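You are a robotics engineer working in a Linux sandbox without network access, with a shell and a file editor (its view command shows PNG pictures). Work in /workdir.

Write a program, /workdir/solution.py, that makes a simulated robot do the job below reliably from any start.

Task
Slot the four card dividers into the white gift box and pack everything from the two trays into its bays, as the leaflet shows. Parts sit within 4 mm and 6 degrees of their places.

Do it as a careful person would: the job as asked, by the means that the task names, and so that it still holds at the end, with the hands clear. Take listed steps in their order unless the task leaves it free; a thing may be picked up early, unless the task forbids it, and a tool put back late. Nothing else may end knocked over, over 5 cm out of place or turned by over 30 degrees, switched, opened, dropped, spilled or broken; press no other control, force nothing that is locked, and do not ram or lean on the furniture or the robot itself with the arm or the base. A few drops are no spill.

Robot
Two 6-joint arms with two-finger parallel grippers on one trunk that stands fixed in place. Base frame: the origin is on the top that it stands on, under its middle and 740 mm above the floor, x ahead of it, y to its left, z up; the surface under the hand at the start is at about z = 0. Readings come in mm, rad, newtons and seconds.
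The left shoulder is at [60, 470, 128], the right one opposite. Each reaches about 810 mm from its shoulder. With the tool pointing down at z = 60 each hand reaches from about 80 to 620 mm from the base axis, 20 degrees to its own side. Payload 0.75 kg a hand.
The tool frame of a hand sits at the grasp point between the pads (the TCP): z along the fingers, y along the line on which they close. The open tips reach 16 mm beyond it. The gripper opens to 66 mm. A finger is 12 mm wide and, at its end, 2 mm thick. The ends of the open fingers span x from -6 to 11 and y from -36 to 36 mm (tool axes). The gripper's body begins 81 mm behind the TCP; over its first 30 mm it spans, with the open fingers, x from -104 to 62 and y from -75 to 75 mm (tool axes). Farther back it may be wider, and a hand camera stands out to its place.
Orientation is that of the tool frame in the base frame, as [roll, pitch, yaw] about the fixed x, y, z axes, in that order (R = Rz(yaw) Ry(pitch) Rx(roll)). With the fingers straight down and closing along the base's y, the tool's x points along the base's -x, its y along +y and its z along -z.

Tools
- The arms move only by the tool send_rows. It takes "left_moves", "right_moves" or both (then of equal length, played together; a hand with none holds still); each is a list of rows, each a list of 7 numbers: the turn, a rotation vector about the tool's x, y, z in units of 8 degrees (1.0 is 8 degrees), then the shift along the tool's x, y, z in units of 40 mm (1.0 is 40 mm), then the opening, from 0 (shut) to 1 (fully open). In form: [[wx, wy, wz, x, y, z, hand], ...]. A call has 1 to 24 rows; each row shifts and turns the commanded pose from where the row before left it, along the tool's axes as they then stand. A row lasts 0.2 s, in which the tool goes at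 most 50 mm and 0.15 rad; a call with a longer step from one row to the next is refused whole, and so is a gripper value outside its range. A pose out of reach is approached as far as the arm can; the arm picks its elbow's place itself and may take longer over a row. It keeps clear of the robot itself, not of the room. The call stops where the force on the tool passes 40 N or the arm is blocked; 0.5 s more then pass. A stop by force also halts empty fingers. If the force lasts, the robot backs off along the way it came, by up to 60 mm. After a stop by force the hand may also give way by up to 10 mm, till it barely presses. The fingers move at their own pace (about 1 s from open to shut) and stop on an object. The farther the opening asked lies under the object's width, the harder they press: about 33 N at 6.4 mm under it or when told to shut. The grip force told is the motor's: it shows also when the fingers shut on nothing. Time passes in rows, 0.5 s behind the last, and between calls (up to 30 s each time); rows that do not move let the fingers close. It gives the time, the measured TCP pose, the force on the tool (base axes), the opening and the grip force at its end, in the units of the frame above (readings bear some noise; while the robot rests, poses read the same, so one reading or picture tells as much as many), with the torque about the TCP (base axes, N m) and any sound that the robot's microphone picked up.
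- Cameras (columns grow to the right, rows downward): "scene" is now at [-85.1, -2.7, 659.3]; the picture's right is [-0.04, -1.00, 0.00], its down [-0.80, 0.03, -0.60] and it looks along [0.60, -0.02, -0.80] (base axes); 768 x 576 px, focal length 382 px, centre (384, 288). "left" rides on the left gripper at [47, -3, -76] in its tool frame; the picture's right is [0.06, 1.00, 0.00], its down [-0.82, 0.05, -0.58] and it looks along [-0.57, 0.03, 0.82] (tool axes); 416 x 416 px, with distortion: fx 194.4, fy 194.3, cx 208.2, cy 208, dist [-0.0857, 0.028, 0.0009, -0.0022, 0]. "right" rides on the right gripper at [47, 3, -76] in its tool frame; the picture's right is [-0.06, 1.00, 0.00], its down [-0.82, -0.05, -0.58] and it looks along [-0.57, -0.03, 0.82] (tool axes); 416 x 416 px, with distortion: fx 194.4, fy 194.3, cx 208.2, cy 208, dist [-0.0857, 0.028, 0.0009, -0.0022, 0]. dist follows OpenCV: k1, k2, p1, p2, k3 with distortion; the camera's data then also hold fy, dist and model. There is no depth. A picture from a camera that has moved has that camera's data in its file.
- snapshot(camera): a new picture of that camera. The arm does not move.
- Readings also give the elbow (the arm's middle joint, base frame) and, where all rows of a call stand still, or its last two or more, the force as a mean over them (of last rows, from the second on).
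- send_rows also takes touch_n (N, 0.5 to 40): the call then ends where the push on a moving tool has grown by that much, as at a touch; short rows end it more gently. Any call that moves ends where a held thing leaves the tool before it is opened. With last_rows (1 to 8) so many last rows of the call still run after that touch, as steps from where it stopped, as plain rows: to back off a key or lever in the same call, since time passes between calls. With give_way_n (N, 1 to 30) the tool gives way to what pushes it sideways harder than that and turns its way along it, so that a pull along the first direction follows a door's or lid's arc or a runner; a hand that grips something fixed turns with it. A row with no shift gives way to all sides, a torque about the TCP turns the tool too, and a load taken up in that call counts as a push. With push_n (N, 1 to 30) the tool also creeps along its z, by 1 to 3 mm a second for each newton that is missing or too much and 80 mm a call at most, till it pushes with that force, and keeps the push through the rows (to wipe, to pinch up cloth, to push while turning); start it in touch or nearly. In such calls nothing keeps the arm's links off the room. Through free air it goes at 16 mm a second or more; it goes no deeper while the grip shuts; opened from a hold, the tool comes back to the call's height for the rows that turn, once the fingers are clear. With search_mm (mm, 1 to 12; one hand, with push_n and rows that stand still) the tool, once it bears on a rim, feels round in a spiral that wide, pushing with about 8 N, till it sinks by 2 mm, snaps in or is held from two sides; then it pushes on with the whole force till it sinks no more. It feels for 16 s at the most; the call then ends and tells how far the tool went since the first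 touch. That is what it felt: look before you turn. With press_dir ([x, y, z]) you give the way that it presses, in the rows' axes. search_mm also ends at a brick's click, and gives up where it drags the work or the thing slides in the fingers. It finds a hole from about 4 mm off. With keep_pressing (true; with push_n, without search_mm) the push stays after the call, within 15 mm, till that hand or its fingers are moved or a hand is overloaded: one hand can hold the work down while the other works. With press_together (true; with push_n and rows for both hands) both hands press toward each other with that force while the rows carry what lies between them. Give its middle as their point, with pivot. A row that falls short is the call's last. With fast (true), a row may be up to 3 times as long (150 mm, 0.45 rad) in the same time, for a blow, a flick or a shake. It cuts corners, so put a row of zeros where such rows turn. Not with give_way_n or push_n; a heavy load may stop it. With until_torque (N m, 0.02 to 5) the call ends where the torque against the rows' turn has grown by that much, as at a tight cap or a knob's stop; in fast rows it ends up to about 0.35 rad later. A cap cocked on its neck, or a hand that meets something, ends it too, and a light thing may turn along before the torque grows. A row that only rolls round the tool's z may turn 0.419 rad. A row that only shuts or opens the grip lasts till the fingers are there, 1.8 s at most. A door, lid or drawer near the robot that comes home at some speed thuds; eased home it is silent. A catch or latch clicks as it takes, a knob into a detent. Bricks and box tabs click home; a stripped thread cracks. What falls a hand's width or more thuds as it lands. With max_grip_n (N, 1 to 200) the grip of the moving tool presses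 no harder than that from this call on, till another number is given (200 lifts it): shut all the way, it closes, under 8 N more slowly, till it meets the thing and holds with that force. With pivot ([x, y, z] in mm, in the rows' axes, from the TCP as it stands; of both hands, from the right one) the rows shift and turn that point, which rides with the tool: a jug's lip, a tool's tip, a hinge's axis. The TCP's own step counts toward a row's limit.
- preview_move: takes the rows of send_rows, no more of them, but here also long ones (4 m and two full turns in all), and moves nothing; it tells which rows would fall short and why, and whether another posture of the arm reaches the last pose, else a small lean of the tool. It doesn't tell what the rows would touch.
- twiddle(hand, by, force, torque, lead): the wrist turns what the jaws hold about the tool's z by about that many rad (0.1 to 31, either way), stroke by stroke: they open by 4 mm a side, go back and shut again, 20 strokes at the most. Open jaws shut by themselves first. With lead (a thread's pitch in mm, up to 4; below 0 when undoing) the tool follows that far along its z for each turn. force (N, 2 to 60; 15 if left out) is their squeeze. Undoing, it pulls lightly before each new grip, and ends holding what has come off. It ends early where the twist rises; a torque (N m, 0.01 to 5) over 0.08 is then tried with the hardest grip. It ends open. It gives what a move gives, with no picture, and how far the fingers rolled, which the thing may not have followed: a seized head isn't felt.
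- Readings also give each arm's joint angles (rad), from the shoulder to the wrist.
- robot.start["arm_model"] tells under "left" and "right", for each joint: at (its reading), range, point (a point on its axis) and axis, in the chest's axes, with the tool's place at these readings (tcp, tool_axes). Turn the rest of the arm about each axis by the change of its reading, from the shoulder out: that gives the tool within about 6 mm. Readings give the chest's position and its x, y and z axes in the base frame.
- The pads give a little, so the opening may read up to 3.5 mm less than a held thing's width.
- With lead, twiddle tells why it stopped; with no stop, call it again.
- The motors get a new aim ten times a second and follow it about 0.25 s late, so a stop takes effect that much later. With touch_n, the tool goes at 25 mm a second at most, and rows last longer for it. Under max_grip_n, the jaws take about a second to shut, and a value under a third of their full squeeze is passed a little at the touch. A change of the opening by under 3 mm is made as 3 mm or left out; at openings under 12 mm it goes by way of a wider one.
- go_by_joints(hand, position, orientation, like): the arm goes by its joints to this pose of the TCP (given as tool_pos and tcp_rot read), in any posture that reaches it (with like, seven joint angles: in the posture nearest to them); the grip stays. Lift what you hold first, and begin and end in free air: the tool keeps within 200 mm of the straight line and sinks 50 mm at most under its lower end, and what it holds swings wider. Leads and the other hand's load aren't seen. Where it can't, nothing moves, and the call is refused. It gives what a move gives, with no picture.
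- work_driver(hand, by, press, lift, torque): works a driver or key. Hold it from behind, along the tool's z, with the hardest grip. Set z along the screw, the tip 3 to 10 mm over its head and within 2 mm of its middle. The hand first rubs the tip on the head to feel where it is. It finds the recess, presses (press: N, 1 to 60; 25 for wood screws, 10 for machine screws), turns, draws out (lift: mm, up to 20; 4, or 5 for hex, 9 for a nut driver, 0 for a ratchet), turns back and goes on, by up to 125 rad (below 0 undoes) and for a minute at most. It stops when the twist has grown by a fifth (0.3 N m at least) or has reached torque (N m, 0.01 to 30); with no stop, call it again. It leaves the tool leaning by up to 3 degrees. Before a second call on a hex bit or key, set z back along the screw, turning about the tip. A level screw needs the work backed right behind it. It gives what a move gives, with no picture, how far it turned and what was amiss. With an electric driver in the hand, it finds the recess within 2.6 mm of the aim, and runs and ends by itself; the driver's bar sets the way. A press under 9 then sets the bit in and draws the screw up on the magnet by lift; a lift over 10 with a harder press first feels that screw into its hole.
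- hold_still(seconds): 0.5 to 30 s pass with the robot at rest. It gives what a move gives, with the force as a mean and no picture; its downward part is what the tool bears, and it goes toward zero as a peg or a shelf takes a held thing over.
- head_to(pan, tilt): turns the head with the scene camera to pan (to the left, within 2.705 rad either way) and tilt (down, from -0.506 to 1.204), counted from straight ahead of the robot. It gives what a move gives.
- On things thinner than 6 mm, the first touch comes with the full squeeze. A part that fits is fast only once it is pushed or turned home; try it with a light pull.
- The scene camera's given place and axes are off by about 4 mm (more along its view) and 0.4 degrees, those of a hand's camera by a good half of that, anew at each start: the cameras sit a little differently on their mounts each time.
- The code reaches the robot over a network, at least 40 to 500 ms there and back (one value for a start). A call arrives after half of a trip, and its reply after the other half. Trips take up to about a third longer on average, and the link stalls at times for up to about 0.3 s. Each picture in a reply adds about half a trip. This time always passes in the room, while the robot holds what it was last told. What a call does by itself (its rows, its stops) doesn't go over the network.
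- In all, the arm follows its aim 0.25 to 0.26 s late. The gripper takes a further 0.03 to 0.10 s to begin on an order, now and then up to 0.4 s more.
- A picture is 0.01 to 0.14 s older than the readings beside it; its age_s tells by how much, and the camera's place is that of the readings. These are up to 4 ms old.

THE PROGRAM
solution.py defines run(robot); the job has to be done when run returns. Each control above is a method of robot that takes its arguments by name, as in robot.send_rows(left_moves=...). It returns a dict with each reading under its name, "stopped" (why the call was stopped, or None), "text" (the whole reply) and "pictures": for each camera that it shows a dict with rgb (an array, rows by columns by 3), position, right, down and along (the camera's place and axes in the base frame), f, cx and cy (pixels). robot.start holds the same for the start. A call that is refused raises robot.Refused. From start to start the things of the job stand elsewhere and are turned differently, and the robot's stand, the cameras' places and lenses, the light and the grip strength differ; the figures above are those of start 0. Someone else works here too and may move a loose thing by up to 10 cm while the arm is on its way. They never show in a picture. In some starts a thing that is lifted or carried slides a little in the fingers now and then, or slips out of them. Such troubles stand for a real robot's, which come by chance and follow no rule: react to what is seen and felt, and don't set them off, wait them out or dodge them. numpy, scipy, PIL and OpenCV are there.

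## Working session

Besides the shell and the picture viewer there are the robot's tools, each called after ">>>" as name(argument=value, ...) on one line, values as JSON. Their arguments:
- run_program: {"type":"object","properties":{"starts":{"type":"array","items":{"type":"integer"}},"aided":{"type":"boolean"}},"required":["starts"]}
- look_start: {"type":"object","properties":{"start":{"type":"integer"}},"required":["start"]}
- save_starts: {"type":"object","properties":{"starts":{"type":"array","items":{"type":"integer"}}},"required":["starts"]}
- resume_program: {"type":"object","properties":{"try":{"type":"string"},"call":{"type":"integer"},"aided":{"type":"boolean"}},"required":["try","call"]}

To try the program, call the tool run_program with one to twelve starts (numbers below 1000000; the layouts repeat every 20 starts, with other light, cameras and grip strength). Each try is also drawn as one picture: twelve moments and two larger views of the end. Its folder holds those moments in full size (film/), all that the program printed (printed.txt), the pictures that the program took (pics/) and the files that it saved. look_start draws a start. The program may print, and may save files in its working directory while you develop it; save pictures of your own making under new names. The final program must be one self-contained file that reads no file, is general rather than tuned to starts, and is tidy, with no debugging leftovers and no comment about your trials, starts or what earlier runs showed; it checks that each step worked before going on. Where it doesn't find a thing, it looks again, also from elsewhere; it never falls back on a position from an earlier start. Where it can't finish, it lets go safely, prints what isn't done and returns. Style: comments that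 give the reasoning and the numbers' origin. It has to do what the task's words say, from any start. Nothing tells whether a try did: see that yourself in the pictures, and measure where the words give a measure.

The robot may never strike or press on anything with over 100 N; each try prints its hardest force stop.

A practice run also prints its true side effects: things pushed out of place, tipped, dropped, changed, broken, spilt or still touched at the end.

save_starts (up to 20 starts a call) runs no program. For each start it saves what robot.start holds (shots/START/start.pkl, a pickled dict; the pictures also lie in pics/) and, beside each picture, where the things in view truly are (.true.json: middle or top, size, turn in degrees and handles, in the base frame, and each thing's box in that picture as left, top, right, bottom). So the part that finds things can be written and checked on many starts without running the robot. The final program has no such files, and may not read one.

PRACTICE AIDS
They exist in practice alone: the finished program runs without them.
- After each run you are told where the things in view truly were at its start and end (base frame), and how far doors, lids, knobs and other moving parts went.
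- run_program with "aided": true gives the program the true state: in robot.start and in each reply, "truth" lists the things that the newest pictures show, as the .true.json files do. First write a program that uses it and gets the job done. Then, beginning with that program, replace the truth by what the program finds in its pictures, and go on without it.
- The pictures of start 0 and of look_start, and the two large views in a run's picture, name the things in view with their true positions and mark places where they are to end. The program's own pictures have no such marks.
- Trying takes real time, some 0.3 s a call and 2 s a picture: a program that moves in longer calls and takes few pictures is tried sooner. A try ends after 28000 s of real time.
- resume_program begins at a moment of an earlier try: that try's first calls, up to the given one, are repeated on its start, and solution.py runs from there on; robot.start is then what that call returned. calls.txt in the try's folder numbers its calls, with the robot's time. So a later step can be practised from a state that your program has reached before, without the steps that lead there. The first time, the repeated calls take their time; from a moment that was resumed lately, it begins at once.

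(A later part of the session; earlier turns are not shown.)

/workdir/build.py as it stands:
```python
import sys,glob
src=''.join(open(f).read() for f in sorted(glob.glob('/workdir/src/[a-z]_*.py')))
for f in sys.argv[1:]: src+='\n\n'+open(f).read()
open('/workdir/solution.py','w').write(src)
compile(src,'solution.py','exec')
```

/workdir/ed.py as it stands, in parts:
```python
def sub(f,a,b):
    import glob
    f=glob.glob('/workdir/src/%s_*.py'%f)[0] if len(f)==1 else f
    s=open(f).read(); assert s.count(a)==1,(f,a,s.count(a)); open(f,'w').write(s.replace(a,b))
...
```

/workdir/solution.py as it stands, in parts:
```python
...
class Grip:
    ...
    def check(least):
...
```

```bash
cd /workdir && cat src/g_rig.py src/h_survey.py
```

```text
# ----------------------------------------------------------------------------
# Moving and looking
# ----------------------------------------------------------------------------
FINGERTIPS = np.array([(x, y, TIP) for x in (-6, 9) for y in (-15, 15)], float)
CLEAR = 118.0  # the height at which things travel: 30 mm over the bottles, the tallest things here
PRESS = 3.0    # N: several times the weight of what is dragged, and far too little to dent a carton


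def within_reach(arm, T):
    """A pose, drawn in toward the shoulder as far as needed, or moved off it: a wall stands beside the elbow."""
    inward = unit(np.r_[arm.points[1, :2] - T[:2, 3], 0])
    while arm.stretch(T) > 588 and np.linalg.norm(arm.points[1, :2] - T[:2, 3]) > 100:
        T = shifted(T, 3 * inward)
    while arm.elbow_out(T) > 50:
        T = shifted(T, (1.5, -2.5 * arm.sign, 0))
    return T


class Rig:
    def __init__(self, robot):
        self.robot, self.world = robot, World(robot.start)
        self.arms = self.world.arms

    def other(self, arm):
        return self.arms[arm is self.arms[0]]

    def held(self, arm):
        return next((thing for thing in self.world.things if thing.holder is arm), None)

    def call(self, control, **arguments):
        try:
            reply = getattr(self.robot, control)(**arguments)
        except self.robot.Refused as refusal:
            raise Trouble('%s was refused: %s' % (control, refusal))
        for arm in self.arms:
            before = arm.pose
            arm.read(reply)
            self.world.moved(arm, before)
        return reply

    def anchor(self, arm):
        """Rows go on from the last command, which a stop leaves unknown. This gives a known one."""
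        aim = arm.solve(raised(arm.reading, 5), arm.q, arm.q) + arm.sag
        T = arm.chain(aim)[0]
        self.call('go_by_joints', hand=arm.side, position=T[:3, 3].tolist(),
                  orientation=Rotation.from_matrix(T[:3, :3]).as_euler('xyz').tolist(),
                  like=np.insert(arm.q, 2, 0).tolist())
        arm.aim, arm.heading = aim, np.zeros(6)

    def send(self, arm, waypoints, pace=40.0, force=(0, 0, 0), **options):
        """Through true poses, at a pace in mm a row. Two still rows at the end let the joints come to rest."""
        if arm.aim is None:
            self.anchor(arm)
        aims = [aim + arm.lead_for(force) for aim in arm.aims_along(waypoints, pace)]
        rows = [[*map(float, row), arm.opening / OPEN] for row in arm.rows_for(aims) + [[0] * 6] * 2]
        last, arm.aim = arm.aim, None
        for first in range(0, len(rows), 24):
            reply = self.call('send_rows', **{arm.side + '_moves': rows[first:first + 24]}, **options)
            if reply['stopped'] or 'out of reach' in reply['text']:
                raise Trouble('the %s arm was stopped: %s' % (arm.side, reply['stopped'] or 'out of reach'))
        arm.aim = last

    def move(self, arm, waypoints, pace=40.0):
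        self.send(arm, waypoints, pace)
        arm.learn_lag()

    def creep(self, arm, T, step=6.0, line=raised):
        """Go down to a pose in short steps, correcting on the way. Tells how far above it the hand stays.

        Corrections that ride on a steady descent hold the line to about 0.4 mm. The hand is soft, so
        it meets things with a few newtons only; two steps in a row that fall well short show that.
        """
        poor = 0
        for _ in range(int(abs(arm.pose[2, 3] - T[2, 3]) / step) + 5):
            left = arm.pose[2, 3] - T[2, 3]
            height = left * (1 - 1 / np.ceil(left / step - 0.2)) if left > step else 0.0
            self.move(arm, [line(T, height)], pace=step / 2.5)
            short = arm.pose[2, 3] - T[2, 3] - height
            poor = poor + 1 if short > (left - height) * 0.6 else 0
            if poor == 2 or (height == 0 and short < 1.0):
                break
        return arm.pose[2, 3] - T[2, 3]

    def drag(self, arm, shift, turn):
        """Press the fingertips on what lies under them, and draw and turn them along. Tells how far they went.

        The pull grows by what the soft arm gives over the way that is left, so it can't overshoot.
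        """
        force = np.array([0, 0, -PRESS])
        self.send(arm, [raised(arm.pose, -1)], force=force)
        start = apply(arm.pose, POINT)
        goal = shifted(about(start, pose(yaw=turn)) @ arm.pose, shift)
        for _ in range(14):
            self.send(arm, [goal], 1.5, force)
            went = (apply(arm.pose, POINT) - start) * (1, 1, 0)
            force += 0.14 * unit(shift - went) * max(1.5, np.linalg.norm(shift - went))
            if (shift - went) @ unit(shift) < 0.3 or np.linalg.norm(force[:2]) > PRESS:
                break
        self.send(arm, [arm.pose], force=(0, 0, -PRESS))
        return went

    def fingers(self, arm, opening, force=None):
        arm.opening = min(opening, OPEN)
        self.send(arm, [], **({} if force is None else {'max_grip_n': force}))

    def extremes(self, arm):
        """The fingertips and the corners of what they hold, in the tool's axes."""
        thing = self.held(arm)
        return FINGERTIPS if thing is None else np.r_[FINGERTIPS, apply(thing.local, thing.shape.corners)]

    def above(self, arm, T, height):
        """A pose, raised if need be till the hand and its load are all above a height."""
        return within_reach(arm, raised(T, max(0.0, height - apply(T, self.extremes(arm))[:, 2].min())))

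    def travel(self, arm, T):
        """Up, across at a clear height, and down to a pose."""
        A, B = (self.above(arm, X, CLEAR) for X in (arm.pose, T))
        way = [glide(A, B, share) for share in (0.25, 0.5, 0.75)]
        self.move(arm, [A, *(within_reach(arm, X) for X in way if arm.elbow_out(X) > 55), B, T])

    def park(self, arm):
        """Beside its tray, where the hand hides nothing from the scene camera."""
        T = pose(300, arm.sign * 500, 230) @ DOWN
        if apart(arm.pose, T)[0] > 30:
            self.travel(arm, T)

    def overview(self):
        """A picture of the whole scene."""
        for arm in self.arms:
            self.park(arm)
        return self.picture(None)

    def picture(self, arm):
        name = 'scene' if arm is None else arm.side
        return self.robot.snapshot(camera=name)['pictures'][name]

    def look(self, arm):
        return self.world.look(self.picture(arm), arm)

    def follow(self, arms, thing, doubt=None, perches=(), least=0.0):
        """Look from some hands. Pick up a thing's trail if it has shifted within a doubt, or what is under it has.

        The thing counts as lost if its match stays under `least`.
        """
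        world, pictures = self.world, [self.picture(arm) for arm in arms]
        views, ground = world.look_together(pictures, arms), world.ground(thing.middle)
        if ground and world.support(ground, 100) < 0.45:
            if world.chase(views, ground, resting(ground.shape, ground.pose, 12, 3)):
                views = world.look_together(pictures, arms)
            if world.support(ground, 100) < 0.28:
                raise Trouble('the %s is not where it was' % ground.kind)
        if doubt is not None and world.chase(views, thing, doubt, perches):
            world.look_together(pictures, arms)
        if world.support(thing) < least:
            thing.lost = True
            raise Trouble('the %s is not where it should be' % thing.kind)


# ----------------------------------------------------------------------------
# Taking stock, and finding again what has moved
# ----------------------------------------------------------------------------
# How many there are of each small thing, and how it is turned on its tray.
KIT = {'tube': (2, 0), 'charger': (2, 0), 'insert': (1, 0), 'dental kit': (1, 0), 'comb': (1, 0),
       'cotton buds': (1, 0), 'cable': (1, 90), 'tea': (1, 90), 'towel': (2, 0), 'battery': (2, 0), 'bottle': (2, 0)}
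# The dividers stand in a rack. One looks like the next, so they are sought together.
RACK = [('long divider', pose())] + [('short divider', pose(-RACK_PITCH * k, yaw=-90)) for k in (1, 2, 3)]
RACK_SHAPE = joined([(SHAPES[kind], T) for kind, T in RACK])
# The axes of a thing that can point up when it has toppled. A tube can stand on its cap, or lie on its face.
UP = (0, 0, 1)
FACES = [(0, 1, 0), (0, -1, 0), (1, 0, 0), (-1, 0, 0), (0, 0, -1)]
TUBE_OVER = TUBE_AXIS @ pose(roll=180) @ inv(TUBE_AXIS)
TOPPLED = {**dict.fromkeys(('battery', 'tea', 'charger', *CARTONS), FACES), 'insert': FACES[:4], 'bottle': FACES[:1],
           'short divider': FACES[:2], 'long divider': FACES[2:4],
           'tube': [tuple(TUBE_AXIS[:3, 0]), tuple(TUBE_OVER[2, :3])]}


def stance(thing, T):
    """Of the axes of a thing that can point up, the one that comes nearest to it at a pose."""
    return max([UP] + TOPPLED.get(thing.kind, []), key=lambda up: T[2, :3] @ up)


def laid(world, shape, T, up):
    """The pose nearest to T in which a shape rests with a given axis of its own pointing up."""
    axis = T[:3, :3] @ up
    turn = unit(np.cross(axis, (0, 1e-6, 1))) * np.arccos(np.clip(axis[2], -1, 1))
    T = about(apply(T, shape.middle), twist(np.r_[0, 0, 0, turn])) @ T
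    return raised(T, world.level(shape, T) - (T[2, 3] if up == UP else lowest(shape, T)))


def widest_turn(thing):
    """Only a tube and a bottle have two different ends, and a whole tray is never turned far."""
    return 180 if thing.kind in ('tube', 'bottle') else 30 if thing.kind in FURNITURE else 90


def turns_of(shape, T, most):
    """The turns to try in a search: fine enough that no corner of the shape moves by more than 3.5 mm."""
    step = 360.0 if shape.is_round and tilt_of(T) < 45 else min(12.0, 200 / shape.radius)
    return np.arange(-int(most / step), int(most / step) + 1) * step


def sightings(world, view, shape, T, half, turn, count):
    """Scored poses of a shape within `half` mm and `turn` degrees of T, the best first."""
    others, turns, found = world.bodies(), turns_of(shape, T, turn), []
    peaks = [(score, raised(X, world.level(shape, X) - world.level(shape, T)))
             for score, X in search(view, shape, T, half, turns, 4 if shape.radius > LARGE else 2, 6 * count)]
    for score, X in itertools.islice((peak for peak in peaks if world.is_free(shape, peak[1])), count):
        fits = snaps([view], shape, X, others, resting(shape, X, 4, 3), 8 if shape.radius > LARGE else 1)
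        X, match, points = max(fits, key=lambda fit: fit[1])
        if match > 0.4 and points > 13 and world.is_free(shape, X):
            found.append((match + 0.5 * score, X))
    return sorted(found, key=lambda item: -item[0])


def missing(world):
    wanted = dict({kind: count for kind, (count, _) in KIT.items()}, **{'long divider': 1, 'box': 1, 'tray': 2})
    return [kind for kind, count in wanted.items() if len(world.of_kind(kind)) < count]


def find_furniture(world, picture):
    """The box in the middle and a tray on either side of it. Each teaches the camera's pose and tint for the next."""
    for kind, y in (('box', -40), ('tray', 290), ('tray', -350)):
        if not any(abs(thing.pose[1, 3] - y) < 170 for thing in world.of_kind(kind)):
            view = world.look(picture, None) if world.things else world.view(picture, None)
            for _, T in sightings(world, view, SHAPES[kind], pose(330, y), 160, 25, 12)[:1]:
                world.add(kind, laid(world, SHAPES[kind], T, UP))


def find_kit(world, view, trays, turn):
    """Look for all that is missing on and around trays. The surest sighting takes its place first."""
    found = []
    for tray, kind in itertools.product(trays, missing(world)):
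        floor = pose(*tray.pose[:2, 3], FLOOR, yaw_of(tray.pose))
        if kind == 'long divider':
            found += [(score + 0.2, kind, tray, T) for score, T in
                      sightings(world, view, RACK_SHAPE, floor, 140, turn, 4)]
        elif kind in KIT:
            count, yaw = KIT[kind]
            found += [(score, kind, tray, T) for score, T in
                      sightings(world, view, SHAPES[kind], floor @ pose(yaw=yaw), 140, turn, count + 3)]
    for score, kind, tray, T in sorted(found, key=lambda item: -item[0]):
        parts = RACK if kind == 'long divider' else [(kind, pose())]
        if score > 0.7 and kind in missing(world) and all(world.is_free(SHAPES[k], T @ X) for k, X in parts):
            for k, X in parts:
                world.add(k, T @ X)
            if parts is RACK:
                tray.shape = SHAPES['tray with rack']


def viewpoint(arm, target, yaw, pitch, distance, roll=0.0):
    """A tool pose from which the hand's camera has a target in the open part of its picture."""
    T = pose(0, 0, 0, yaw, pitch, roll) @ DOWN
    camera = T @ arm.mount
    ray = camera[:3, :3] @ unit(np.array([0, -0.3, 1]))
    return within_reach(arm, shifted(T, target - distance * ray - camera[:3, 3]))


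def close_views(rig, point):
    """Views of a point from the nearer free hand, from the first three different sides that it can reach."""
    arm, sides = min(rig.arms, key=lambda arm: (rig.held(arm) is not None, -arm.sign * point[1])), []
    for yaw, pitch in (0, -10), (-70, -10), (-30, -30), (-100, -30), (-35, 0), (0, 15), (-100, 15), (40, 0), (0, 35):
        T = viewpoint(arm, point, arm.sign * yaw, pitch, 260)
        if len(sides) < 3 and reaches(arm, T, 0, 0) and all(apart(T @ arm.mount, side)[0] > 60 for side in sides):
            sides.append(T @ arm.mount)
            rig.travel(arm, T)
            yield rig.look(arm)


def calibrate(rig, arm):
    """Pictures of the known things from different postures teach the arm's errors."""
    world = rig.world
    box = world.box.pose[:3, 3]
    tray = max((thing.pose[:3, 3] for thing in world.of_kind('tray')), key=lambda place: arm.sign * place[1])
    pictures, aligned, agreed = [rig.picture(arm)], 0, 0
    for share, yaw, pitch, roll, distance in ((0.3, -20, 0, 0, 330), (0, 20, -15, 0, 270), (0, -80, 0, 0, 270),
                                              (1, -80, -25, 0, 290), (1, -35, -10, -15, 270), (1, 0, -15, 0, 260)):
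        rig.travel(arm, viewpoint(arm, tray + share * (box - tray), arm.sign * yaw, pitch, distance, arm.sign * roll))
        pictures.append(rig.picture(arm))
        aligned += world.align_fingers(pictures, arm)
        agreed += world.look(pictures[-1], arm, rough=agreed < 2).fit > 0.6
    if agreed < 4 or not aligned:
        raise Trouble("the %s hand's pictures do not agree with the scene" % arm.side)


def take_stock(rig):
    """Find everything, first with the scene camera and then, for what is missing, from the hands."""
    world = rig.world
    for turn in (12, 45):
        if missing(world):
            picture = rig.overview()
            find_furniture(world, picture)
            find_kit(world, world.look(picture, None), world.of_kind('tray'), turn)
            world.look(picture, None)
    if set(FURNITURE) & set(missing(world)):
        raise Trouble('the box and both trays were not found')
    for arm in rig.arms:
        calibrate(rig, arm)
        rig.park(arm)
    for tray in world.of_kind('tray'):
        for view in close_views(rig, tray.pose[:3, 3]) if missing(world) else ():
            find_kit(world, view, [tray], 45)
    review(rig)


def seek(world, view, thing, half):
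    """Where a thing has been shifted to, within `half` mm of where it last was; None if it isn't seen."""
    shape, was_lost, thing.lost = world.loaded(thing), thing.lost, True
    T = laid(world, shape, thing.pose, stance(thing, thing.pose))
    found = sightings(world, view, shape, T, half, widest_turn(thing), 6)
    thing.lost = was_lost
    return next((X for score, X in found if score > 0.7), None)


class Changes:
    """What the scene camera shows otherwise than before a thing was taken. Only there can the thing have fallen."""

    def __init__(self, world, view, thing):
        self.shape, self.others, self.view = thing.shape, world.bodies(thing) + view.blinds, copy.copy(view)
        self.mask = np.ones(view.rgb.shape[:2], np.uint8)
        if thing.before is not None:
            old, T = thing.before
            change = cv2.GaussianBlur(np.log(view.smooth / old.smooth), (0, 0), 0.8)
            self.mask[np.abs(change).max(2) < 0.06] = 0  # twice the grain
            corners = view.project(apply(T, self.shape.corners)).astype(np.int32)
            cv2.fillConvexPoly(self.mask, cv2.convexHull(corners), 1)  # or it has fallen right back
            self.mask = cv2.dilate(self.mask, np.ones((3, 3)))
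            self.view.smooth = np.where(self.mask[..., None], view.smooth, np.float32((255, DARK, 255)))

    def share(self, T):
        """How much of the thing, at a pose, lies in the changed parts. What is hidden counts half."""
        edges, origin = self.shape.edges[:, :3], self.view.T[:3, 3]
        points = apply(T, 0.9 * edges[::len(edges) // 100] + 0.1 * self.shape.middle)
        hidden = cast(self.others, origin, unit(points - origin))[0] < np.linalg.norm(points - origin, axis=1)
        return np.where(hidden, 0.5, sample(self.mask, self.view.project(points))).mean()


def slants(thing):
    """Axes of a thing that may point up when it is propped by one end or leans sideways. A long thing slants less."""
    angles = [(20, 0), (0, 37), (17, 90)] if thing.kind in DIVIDERS else [(17, 0), (0, 37), (37, 0)]
    lengthwise = pose(yaw=90 * (thing.kind == 'long divider'))[:3, :3]
    return [tuple(lengthwise @ pose(pitch=side * pitch, roll=side * roll)[2, :3])
            for pitch, roll in angles for side in (1, -1)]


def falls(world, view, thing, spot, changes):
    """Rough poses into which a thing may have fallen near a spot, at any height. Opposite faces look alike."""
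    shape, guesses = thing.shape, []
    for up in [UP] + slants(thing) + [up for up in TOPPLED.get(thing.kind, []) if sum(up) > 0]:
        found = []
        for rise in (0, 20, 45):
            T = raised(laid(world, shape, shifted(thing.pose, spot - thing.middle), up), rise)
            peaks = search(view, shape, T, 120, turns_of(shape, T, widest_turn(thing)), 2, 16)
            peaks = [(score * changes.share(X) - rise / 1000, X) for score, X in peaks]
            peaks.sort(key=lambda peak: -peak[0])
            found += itertools.islice((peak for peak in peaks if world.is_free(shape, raised(peak[1], 15))), 1)
        guesses += sorted(found, key=lambda peak: -peak[0])[:2]
    return [T for _, T in sorted(guesses, key=lambda peak: -peak[0])[:12]]


def marks_shown(world, view, thing, T):
    """How plainly a view shows a thing's marks where a pose would have them; below 0 if they are lacking."""
    total, origin = 0.0, view.T[:3, 3]
    for mark in MARKS.get(thing.kind, []):
        points = apply(T, np.linspace(mark.first, mark.last, 9) + np.outer((0, -1, 1), mark.aside)[:, None])
        rays, uv = (points[1:] - origin).reshape(-1, 3), view.project(points)
        depth = cast([(thing.shape, T)] + world.bodies(thing) + view.blinds, origin, unit(rays))[0]
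        facing = abs(unit(rays.mean(0)) @ unit(np.cross(points[0, 1] - points[0, 0], points[1, 0] - points[0, 0])))
        if (depth > np.linalg.norm(rays, axis=1) - 6).all() and facing > 0.3 and view.sees(uv).all():
            light = np.log(sample(view.smooth, uv)).mean((1, 2))
            total += facing * (np.clip(min((light[1:] - light[0]) / mark.darker), 0, 1) - mark.lack)
    return total


def oriented(world, views, thing, T):
    """Of a pose and its half turns, the one that the marks speak for; else the one nearest to how the thing last was.

    A thing without marks is the same either way up.
    """
    def merit(X):
        marks = sum(marks_shown(world, view, thing, X) for view in views) if thing.kind in MARKS else X[2, 2] > 0.5
        return marks - apart(X, thing.pose)[1] / 1000

    shape = thing.shape
    turns = [about(shape.middle, pose(**{axis: 180})) for axis in ('yaw', 'pitch', 'roll') if not shape.is_round]
    return max([T] + [T @ turn for turn in ([TUBE_OVER] if thing.kind == 'tube' else turns)], key=merit)


def examine(world, views, thing, guesses, changes):
    """Fit rough poses of a thing to several views. Gives the likeliest, with a score; lying plainly counts for it."""
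    def borrowed(T):
        """The share of the outline that lies on the edges of known things, and so proves nothing."""
        return np.hstack([tree.query(Outline(view, [(shape, T)] + others + view.blinds, [0]).uv)[0] < 2
                          for view, tree in zip(views, edges)]).mean()

    shape, others, found = thing.shape, world.bodies(), [(0.0, None)]
    edges = [KDTree(Outline(view, others + view.blinds, range(len(others)), 1.5).uv) for view in views]
    for T, scales in itertools.product(guesses, ((0.3,), (10, 5))):
        for scale in scales:
            T, match, points = home_in(views, shape, T, others, resting(shape, T, 5, 5, scale, scale))
        flat = laid(world, shape, T, stance(thing, T))
        rise = lowest(shape, T) - lowest(shape, flat)
        plain = abs(rise) < 3 and apart(T, flat)[1] < 4
        propped = rise > -4 and gap([(shape, T)], world.bodies()) < 4
        if match > 0.4 and points > 60 and (plain or propped) and world.is_free(shape, raised(T, 0 if plain else 3)):
            bonus = 0.1 * plain + 0.05 * (tilt_of(T) < 45) + 0.1 * np.log(points / 200) - max(0, borrowed(T) - 0.2)
            found.append((match + bonus - 0.5 * max(0, 0.9 - changes.share(T)), flat if plain else T))
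    score, T = max(found, key=lambda item: item[0])
    return score, T if T is None else oriented(world, views, thing, T)


def recover(rig, thing, overview):
    """Find a lost thing. It may lie on anything and at any slant, so views from several sides must agree on it."""
    def consider(guesses):
        found.append(examine(world, views, thing, guesses, changes))
        return max(score for score, _ in found)

    world, changes, found = rig.world, Changes(rig.world, overview, thing), []
    sighted = [T for T in (seek(world, changes.view, thing, half) for half in (120, 330)) if T is not None]
    for T in [thing.pose] + sighted[-1:]:
        spot = apply(T, thing.shape.middle) * (1, 1, 0)
        views = list(close_views(rig, spot))
        score = consider(sighted + [thing.pose])
        for view in [changes.view] + views:
            if score < 0.9:
                score = consider(falls(world, view, thing, spot, changes))
        if score >= 0.75:
            break
    score, T = max(found, key=lambda item: item[0])
    if score < 0.45:
        raise Trouble('the %s cannot be found' % thing.kind)
    world.stand(thing, T, resting(thing.shape, T, 1.5, 1.5, 1, 1.5))


def review(rig):
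    """Check what is believed against the scene camera, and seek what has moved or is lost."""
    world, picture = rig.world, rig.overview()
    view = world.look(picture, None)
    for thing in world.known():
        # What is in the box is mostly hidden from here, so a poor match says little about it.
        exposed = thing is world.box or not (thing.rides_on(world.box) or thing.holder in rig.arms)
        loose = thing.kind not in FURNITURE
        T = seek(world, view, thing, 120) if exposed and world.support(thing, 10) < (0.35 if loose else 0.55) else None
        if T is not None:
            world.stand(thing, T, resting(thing.shape, T, 3, 2))
            thing.lost = loose  # only a close look tells whether it has tipped or turned over
            view = world.look(picture, None)
    for thing in world.things:
        if thing.lost:
            recover(rig, thing, view)
```

```bash
cd /workdir && grep -nE "^\[ *(10[4-9][0-9]|11[0-4][0-9]) " runs/044_start926/log.txt | cut -c1-230 | head -90; head -c 600 runs/044_start926/log.txt
```

```text
834:[1040 2231s] look 259 right fit 0.74 innov 0.4 0.26 
835:[1040 2231s]  follow batte 0.54/120 on 1.00 TRUE [-195.8   29.8   50.1] yaw -42 tilt 90 est [-197.4   29.7   50.2]
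836:[1044 2235s] look 260 right fit 0.80 innov 0.2 0.11 
837:[1044 2235s]  follow batte 0.62/118 on 1.00 TRUE [-195.8   29.8   50. ] yaw -42 tilt 90 est [-197.8   29.8   50. ]
838:[1052 2249s] look 261 right fit 0.00 innov 0.0 0.00 batte:0.15
839:[1052 2249s] TROUBLE the battery is not where it should be
840:[1059 2266s] look 262 scene fit 0.81 innov 0.0 0.02 batte:0.15
841:[1059 2266s] SEEK battery 0.15 [ 0.3 -1.1  0.5  0.3 -0.2  0.1]
842:[1059 2266s] SEEK battery 0.15 [ 0.3 -1.1  0.5  0.3 -0.2  0.1]
843:[1061 2272s] look 263 right fit 0.45 innov 0.2 0.13 batte:0.15
844:[1063 2276s] look 264 right fit 0.64 innov 0.2 0.14 batte:0.15
845:[1065 2280s] look 265 right fit 0.56 innov 0.4 0.03 batte:0.15
846:[1065 2280s] examine 3 0.86
847:[1065 2280s] examine 12 0.86
848:[1065 2280s] examine 12 0.86
849:[1065 2280s] examine 12 0.86
850:[1065 2280s] examine 12 0.86
851:[1065 2280s] RECOVERED battery 60 s [136.2  -1.1  50.3] yaw 180 tilt 90 TRUE [-195.8   29.8   50.1] yaw -41 tilt 90 est [-196.5   29.6   50.3]
852:[1065 2280s] route 1.3 s [135.   0.   0.   0.   0.   0.]
853:[1065 2280s] == take battery right [136.2  -1.1  50.3] grip [18.5 -0.  45.3] [ -0.  -45.  135.2] w 28.05
854:[1070 2322s] look 266 right fit 0.78 innov 0.5 0.18 
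855:[1070 2322s]  follow batte 0.65/124 on 1.00 TRUE [-195.8   29.8   50. ] yaw -41 tilt 90 est [-198.4   30.1   49.5]
856:[1073 2326s] look 267 right fit 0.82 innov 0.2 0.09 
857:[1073 2326s]  follow batte 0.66/120 on 1.00 TRUE [-195.8   29.8   50. ] yaw -41 tilt 90 est [-198.9   30.3   49.3]
858:[1081 2339s] look 268 right fit 0.00 innov 0.0 0.00 batte:0.14
859:[1081 2339s] TROUBLE the battery is not where it should be
860:[1089 2358s] look 269 scene fit 0.81 innov 0.1 0.01 batte:0.14
861:[1089 2358s] SEEK battery 0.14 [ 0.8 -1.1  1.3  0.3  0.2  0.2]
862:[1089 2358s] SEEK battery 0.14 [ 0.8 -1.1  1.3  0.3  0.2  0.2]
863:[1091 2364s] look 270 right fit 0.45 innov 0.2 0.09 batte:0.14
864:[1093 2368s] look 271 right fit 0.64 innov 0.1 0.12 batte:0.14
865:[1095 2372s] look 272 right fit 0.55 innov 0.3 0.03 batte:0.14
866:[1095 2372s] examine 3 0.86
867:[1095 2372s] examine 12 0.87
868:[1095 2372s] examine 12 0.86
869:[1095 2372s] examine 12 0.86
870:[1095 2372s] examine 12 0.86
871:[1095 2372s] RECOVERED battery 60 s [137.   -1.5  50.3] yaw 178 tilt 90 TRUE [-195.8   29.8   50. ] yaw -42 tilt 90 est [-196.5   29.4   50.2]
872:[1095 2372s] route 1.2 s [135.   0.   0.   0.   0.   0.]
873:[1095 2372s] == take battery right [137.   -1.5  50.3] grip [18.5 -0.  45.3] [ -0.  -45.  135.3] w 28.05
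874:[1100 2414s] look 273 right fit 0.79 innov 0.4 0.16 
875:[1100 2414s]  follow batte 0.65/124 on 1.00 TRUE [-195.8   29.8   50. ] yaw -42 tilt 90 est [-198.7   30.1   49.6]
876:[1103 2418s] look 274 right fit 0.83 innov 0.2 0.11 
877:[1103 2418s]  follow batte 0.67/119 on 1.00 TRUE [-195.8   29.8   50. ] yaw -42 tilt 90 est [-199.    30.4   49.5]
878:[1111 2432s] look 275 right fit 0.00 innov 0.0 0.00 batte:0.12
879:[1111 2432s] TROUBLE the battery is not where it should be
880:[1118 2449s] look 276 scene fit 0.82 innov 0.1 0.01 batte:0.12
881:[1118 2449s] SEEK battery 0.12 [ 0.6 -1.   1.4  0.3  0.3  0.2]
882:[1118 2449s] SEEK battery 0.12 [ 0.6 -1.   1.4  0.3  0.3  0.2]
883:[1120 2455s] look 277 right fit 0.45 innov 0.3 0.14 batte:0.12
884:[1122 2459s] look 278 right fit 0.65 innov 0.2 0.11 batte:0.12
885:[1124 2462s] look 279 right fit 0.57 innov 0.2 0.05 batte:0.12
886:[1124 2462s] examine 3 0.87
887:[1124 2462s] examine 12 0.86
888:[1124 2462s] examine 12 0.87
889:[1124 2462s] examine 12 0.87
890:[1124 2462s] examine 12 0.87
891:[1124 2462s] RECOVERED battery 61 s [137.7  -1.5  50.3] yaw 6 tilt 90 TRUE [-195.8   29.8   49.9] yaw -42 tilt 90 est [-196.5   29.7   50.1]
892:[1124 2462s] route 1.3 s [135.   0.   0.   0.   0.   0.]
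893:[1124 2462s] == take battery right [137.7  -1.5  50.3] grip [18.5 -0.  45.3] [  0.  -45.  135.1] w 28.05
894:[1129 2505s] look 280 right fit 0.78 innov 0.2 0.14 
895:[1129 2505s]  follow batte 0.60/120 on 1.00 TRUE [-195.8   29.8   49.9] yaw -42 tilt 90 est [-198.5   30.    49.7]
896:[1132 2508s] look 281 right fit 0.82 innov 0.3 0.13 
897:[1132 2508s]  follow batte 0.57/120 on 1.00 TRUE [-195.8   29.8   49.9] yaw -42 tilt 90 est [-198.9   30.1   49.3]
898:[1140 2522s] look 282 right fit 0.00 innov 0.0 0.00 batte:0.15
899:[1140 2522s] TROUBLE the battery is not where it should be
900:[1140 2522s] STEP FAILED the battery is not where it should be
901:[1148 2541s] look 283 scene fit 0.82 innov 0.1 0.01 batte:0.15
902:[1148 2541s] FINAL box [0. 0. 0. 0. 0. 0.] 0.82
903:[1148 2541s] FINAL insert [-60.  -92.    3.8   0.5  -0.3   0.3] 0.63
904:[1148 2541s] FINAL charger [-60.9 102.4   4.2   0.1  -0.2  -1.7] 0.90
905:[1148 2541s] CHECKPOINT 4
906:[1148 2541s] route 0.0 s [ -60.8 -108.8    4.     0.     0.     0. ]
907:[1148 2541s] == take bottle right [ 252.9 -389.8   46.8] grip [ 0.  0. 84.] [ 0.   0.  -4.8] w 20
[0 0s] PLAN [(3, 0.15), (6, 0.45), (8, 0.15), (16, 0.45), (18, 0.0)]
[5 9s] look 0 scene fit 0.81 innov 0.5 0.06 
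[5 9s] look 1 scene fit 0.75 innov 3.2 0.24 
[5 9s] look 2 scene fit 0.78 innov 1.0 0.11 
[5 9s] look 3 scene fit 0.84 innov 0.3 0.01 
[8 22s] look 4 left fit 0.72 innov 12.7 4.84 
[10 27s] look 5 left fit 0.69 innov 0.7 0.24 
[12 32s] look 6 left fit 0.75 innov 1.0 0.31 
[14 36s] look 7 left fit 0.69 innov 1.1 0.30 
[16 40s] look 8 left fit 0.66 innov 0.7 0.18 
[18 43s] look 9 left fit 0.74 innov 0.3 0.11 
[22 51s] look 10 right fit 0.80 innov 4.9 2.41 
[24 55s] look 11 right fit 
```

```bash
cd /workdir && cat ed.py && python3 - <<'E'
from ed import sub
sub('j',"    check(0.15)\n","    check(0.15 / thing.tried[arm, grip])  # from this close a thing may show hardly an edge, however often it is tried\n")
E
python3 build.py && python3 t106.py; diff solution.py solution_042.py; grep -n "take(" src/*.py
```

```text
def sub(f,a,b):
    import glob
    f=glob.glob('/workdir/src/%s_*.py'%f)[0] if len(f)==1 else f
    s=open(f).read(); assert s.count(a)==1,(f,a,s.count(a)); open(f,'w').write(s.replace(a,b))
def cut(f,a,b,new):
    import glob
    f=glob.glob('/workdir/src/%s_*.py'%f)[0] if len(f)==1 else f
    s=open(f).read();i=s.index(a);j=s.index(b,i) if b else len(s);open(f,'w').write(s[:i]+new+s[j:])
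1874,1876c1874
<             # Falling flat undoes only about half of the lengthwise shift that the tipping makes.
<             shift = (apply(X, thing.shape.middle) - thing.shape.middle)[0]
<             best = cost + weight * height, pose(-shift / 2) @ inv(T) @ raised(T @ X, height)
---
>             best = cost + weight * height, inv(T) @ raised(T @ X, height)
2083c2081
<     check(0.15 / thing.tried[arm, grip])  # from this close a thing may show hardly an edge, however often it is tried
---
>     check(0.15)
2426c2424
<     The leeway, in mm, widens toward 5 with each correction, so that a slight misfit in the pictures can't prolong it.
---
>     The leeway, in mm, widens with each correction.
2438c2436
<             leeway += (5 - leeway) / 6 * lies_within(thing, place, 9)
---
>             leeway += 0.5 * lies_within(thing, place, 9)
src/j_skills.py:26:def take(rig, arm, thing, grip):
src/j_skills.py:306:        take(rig, arm, thing, grip)
```

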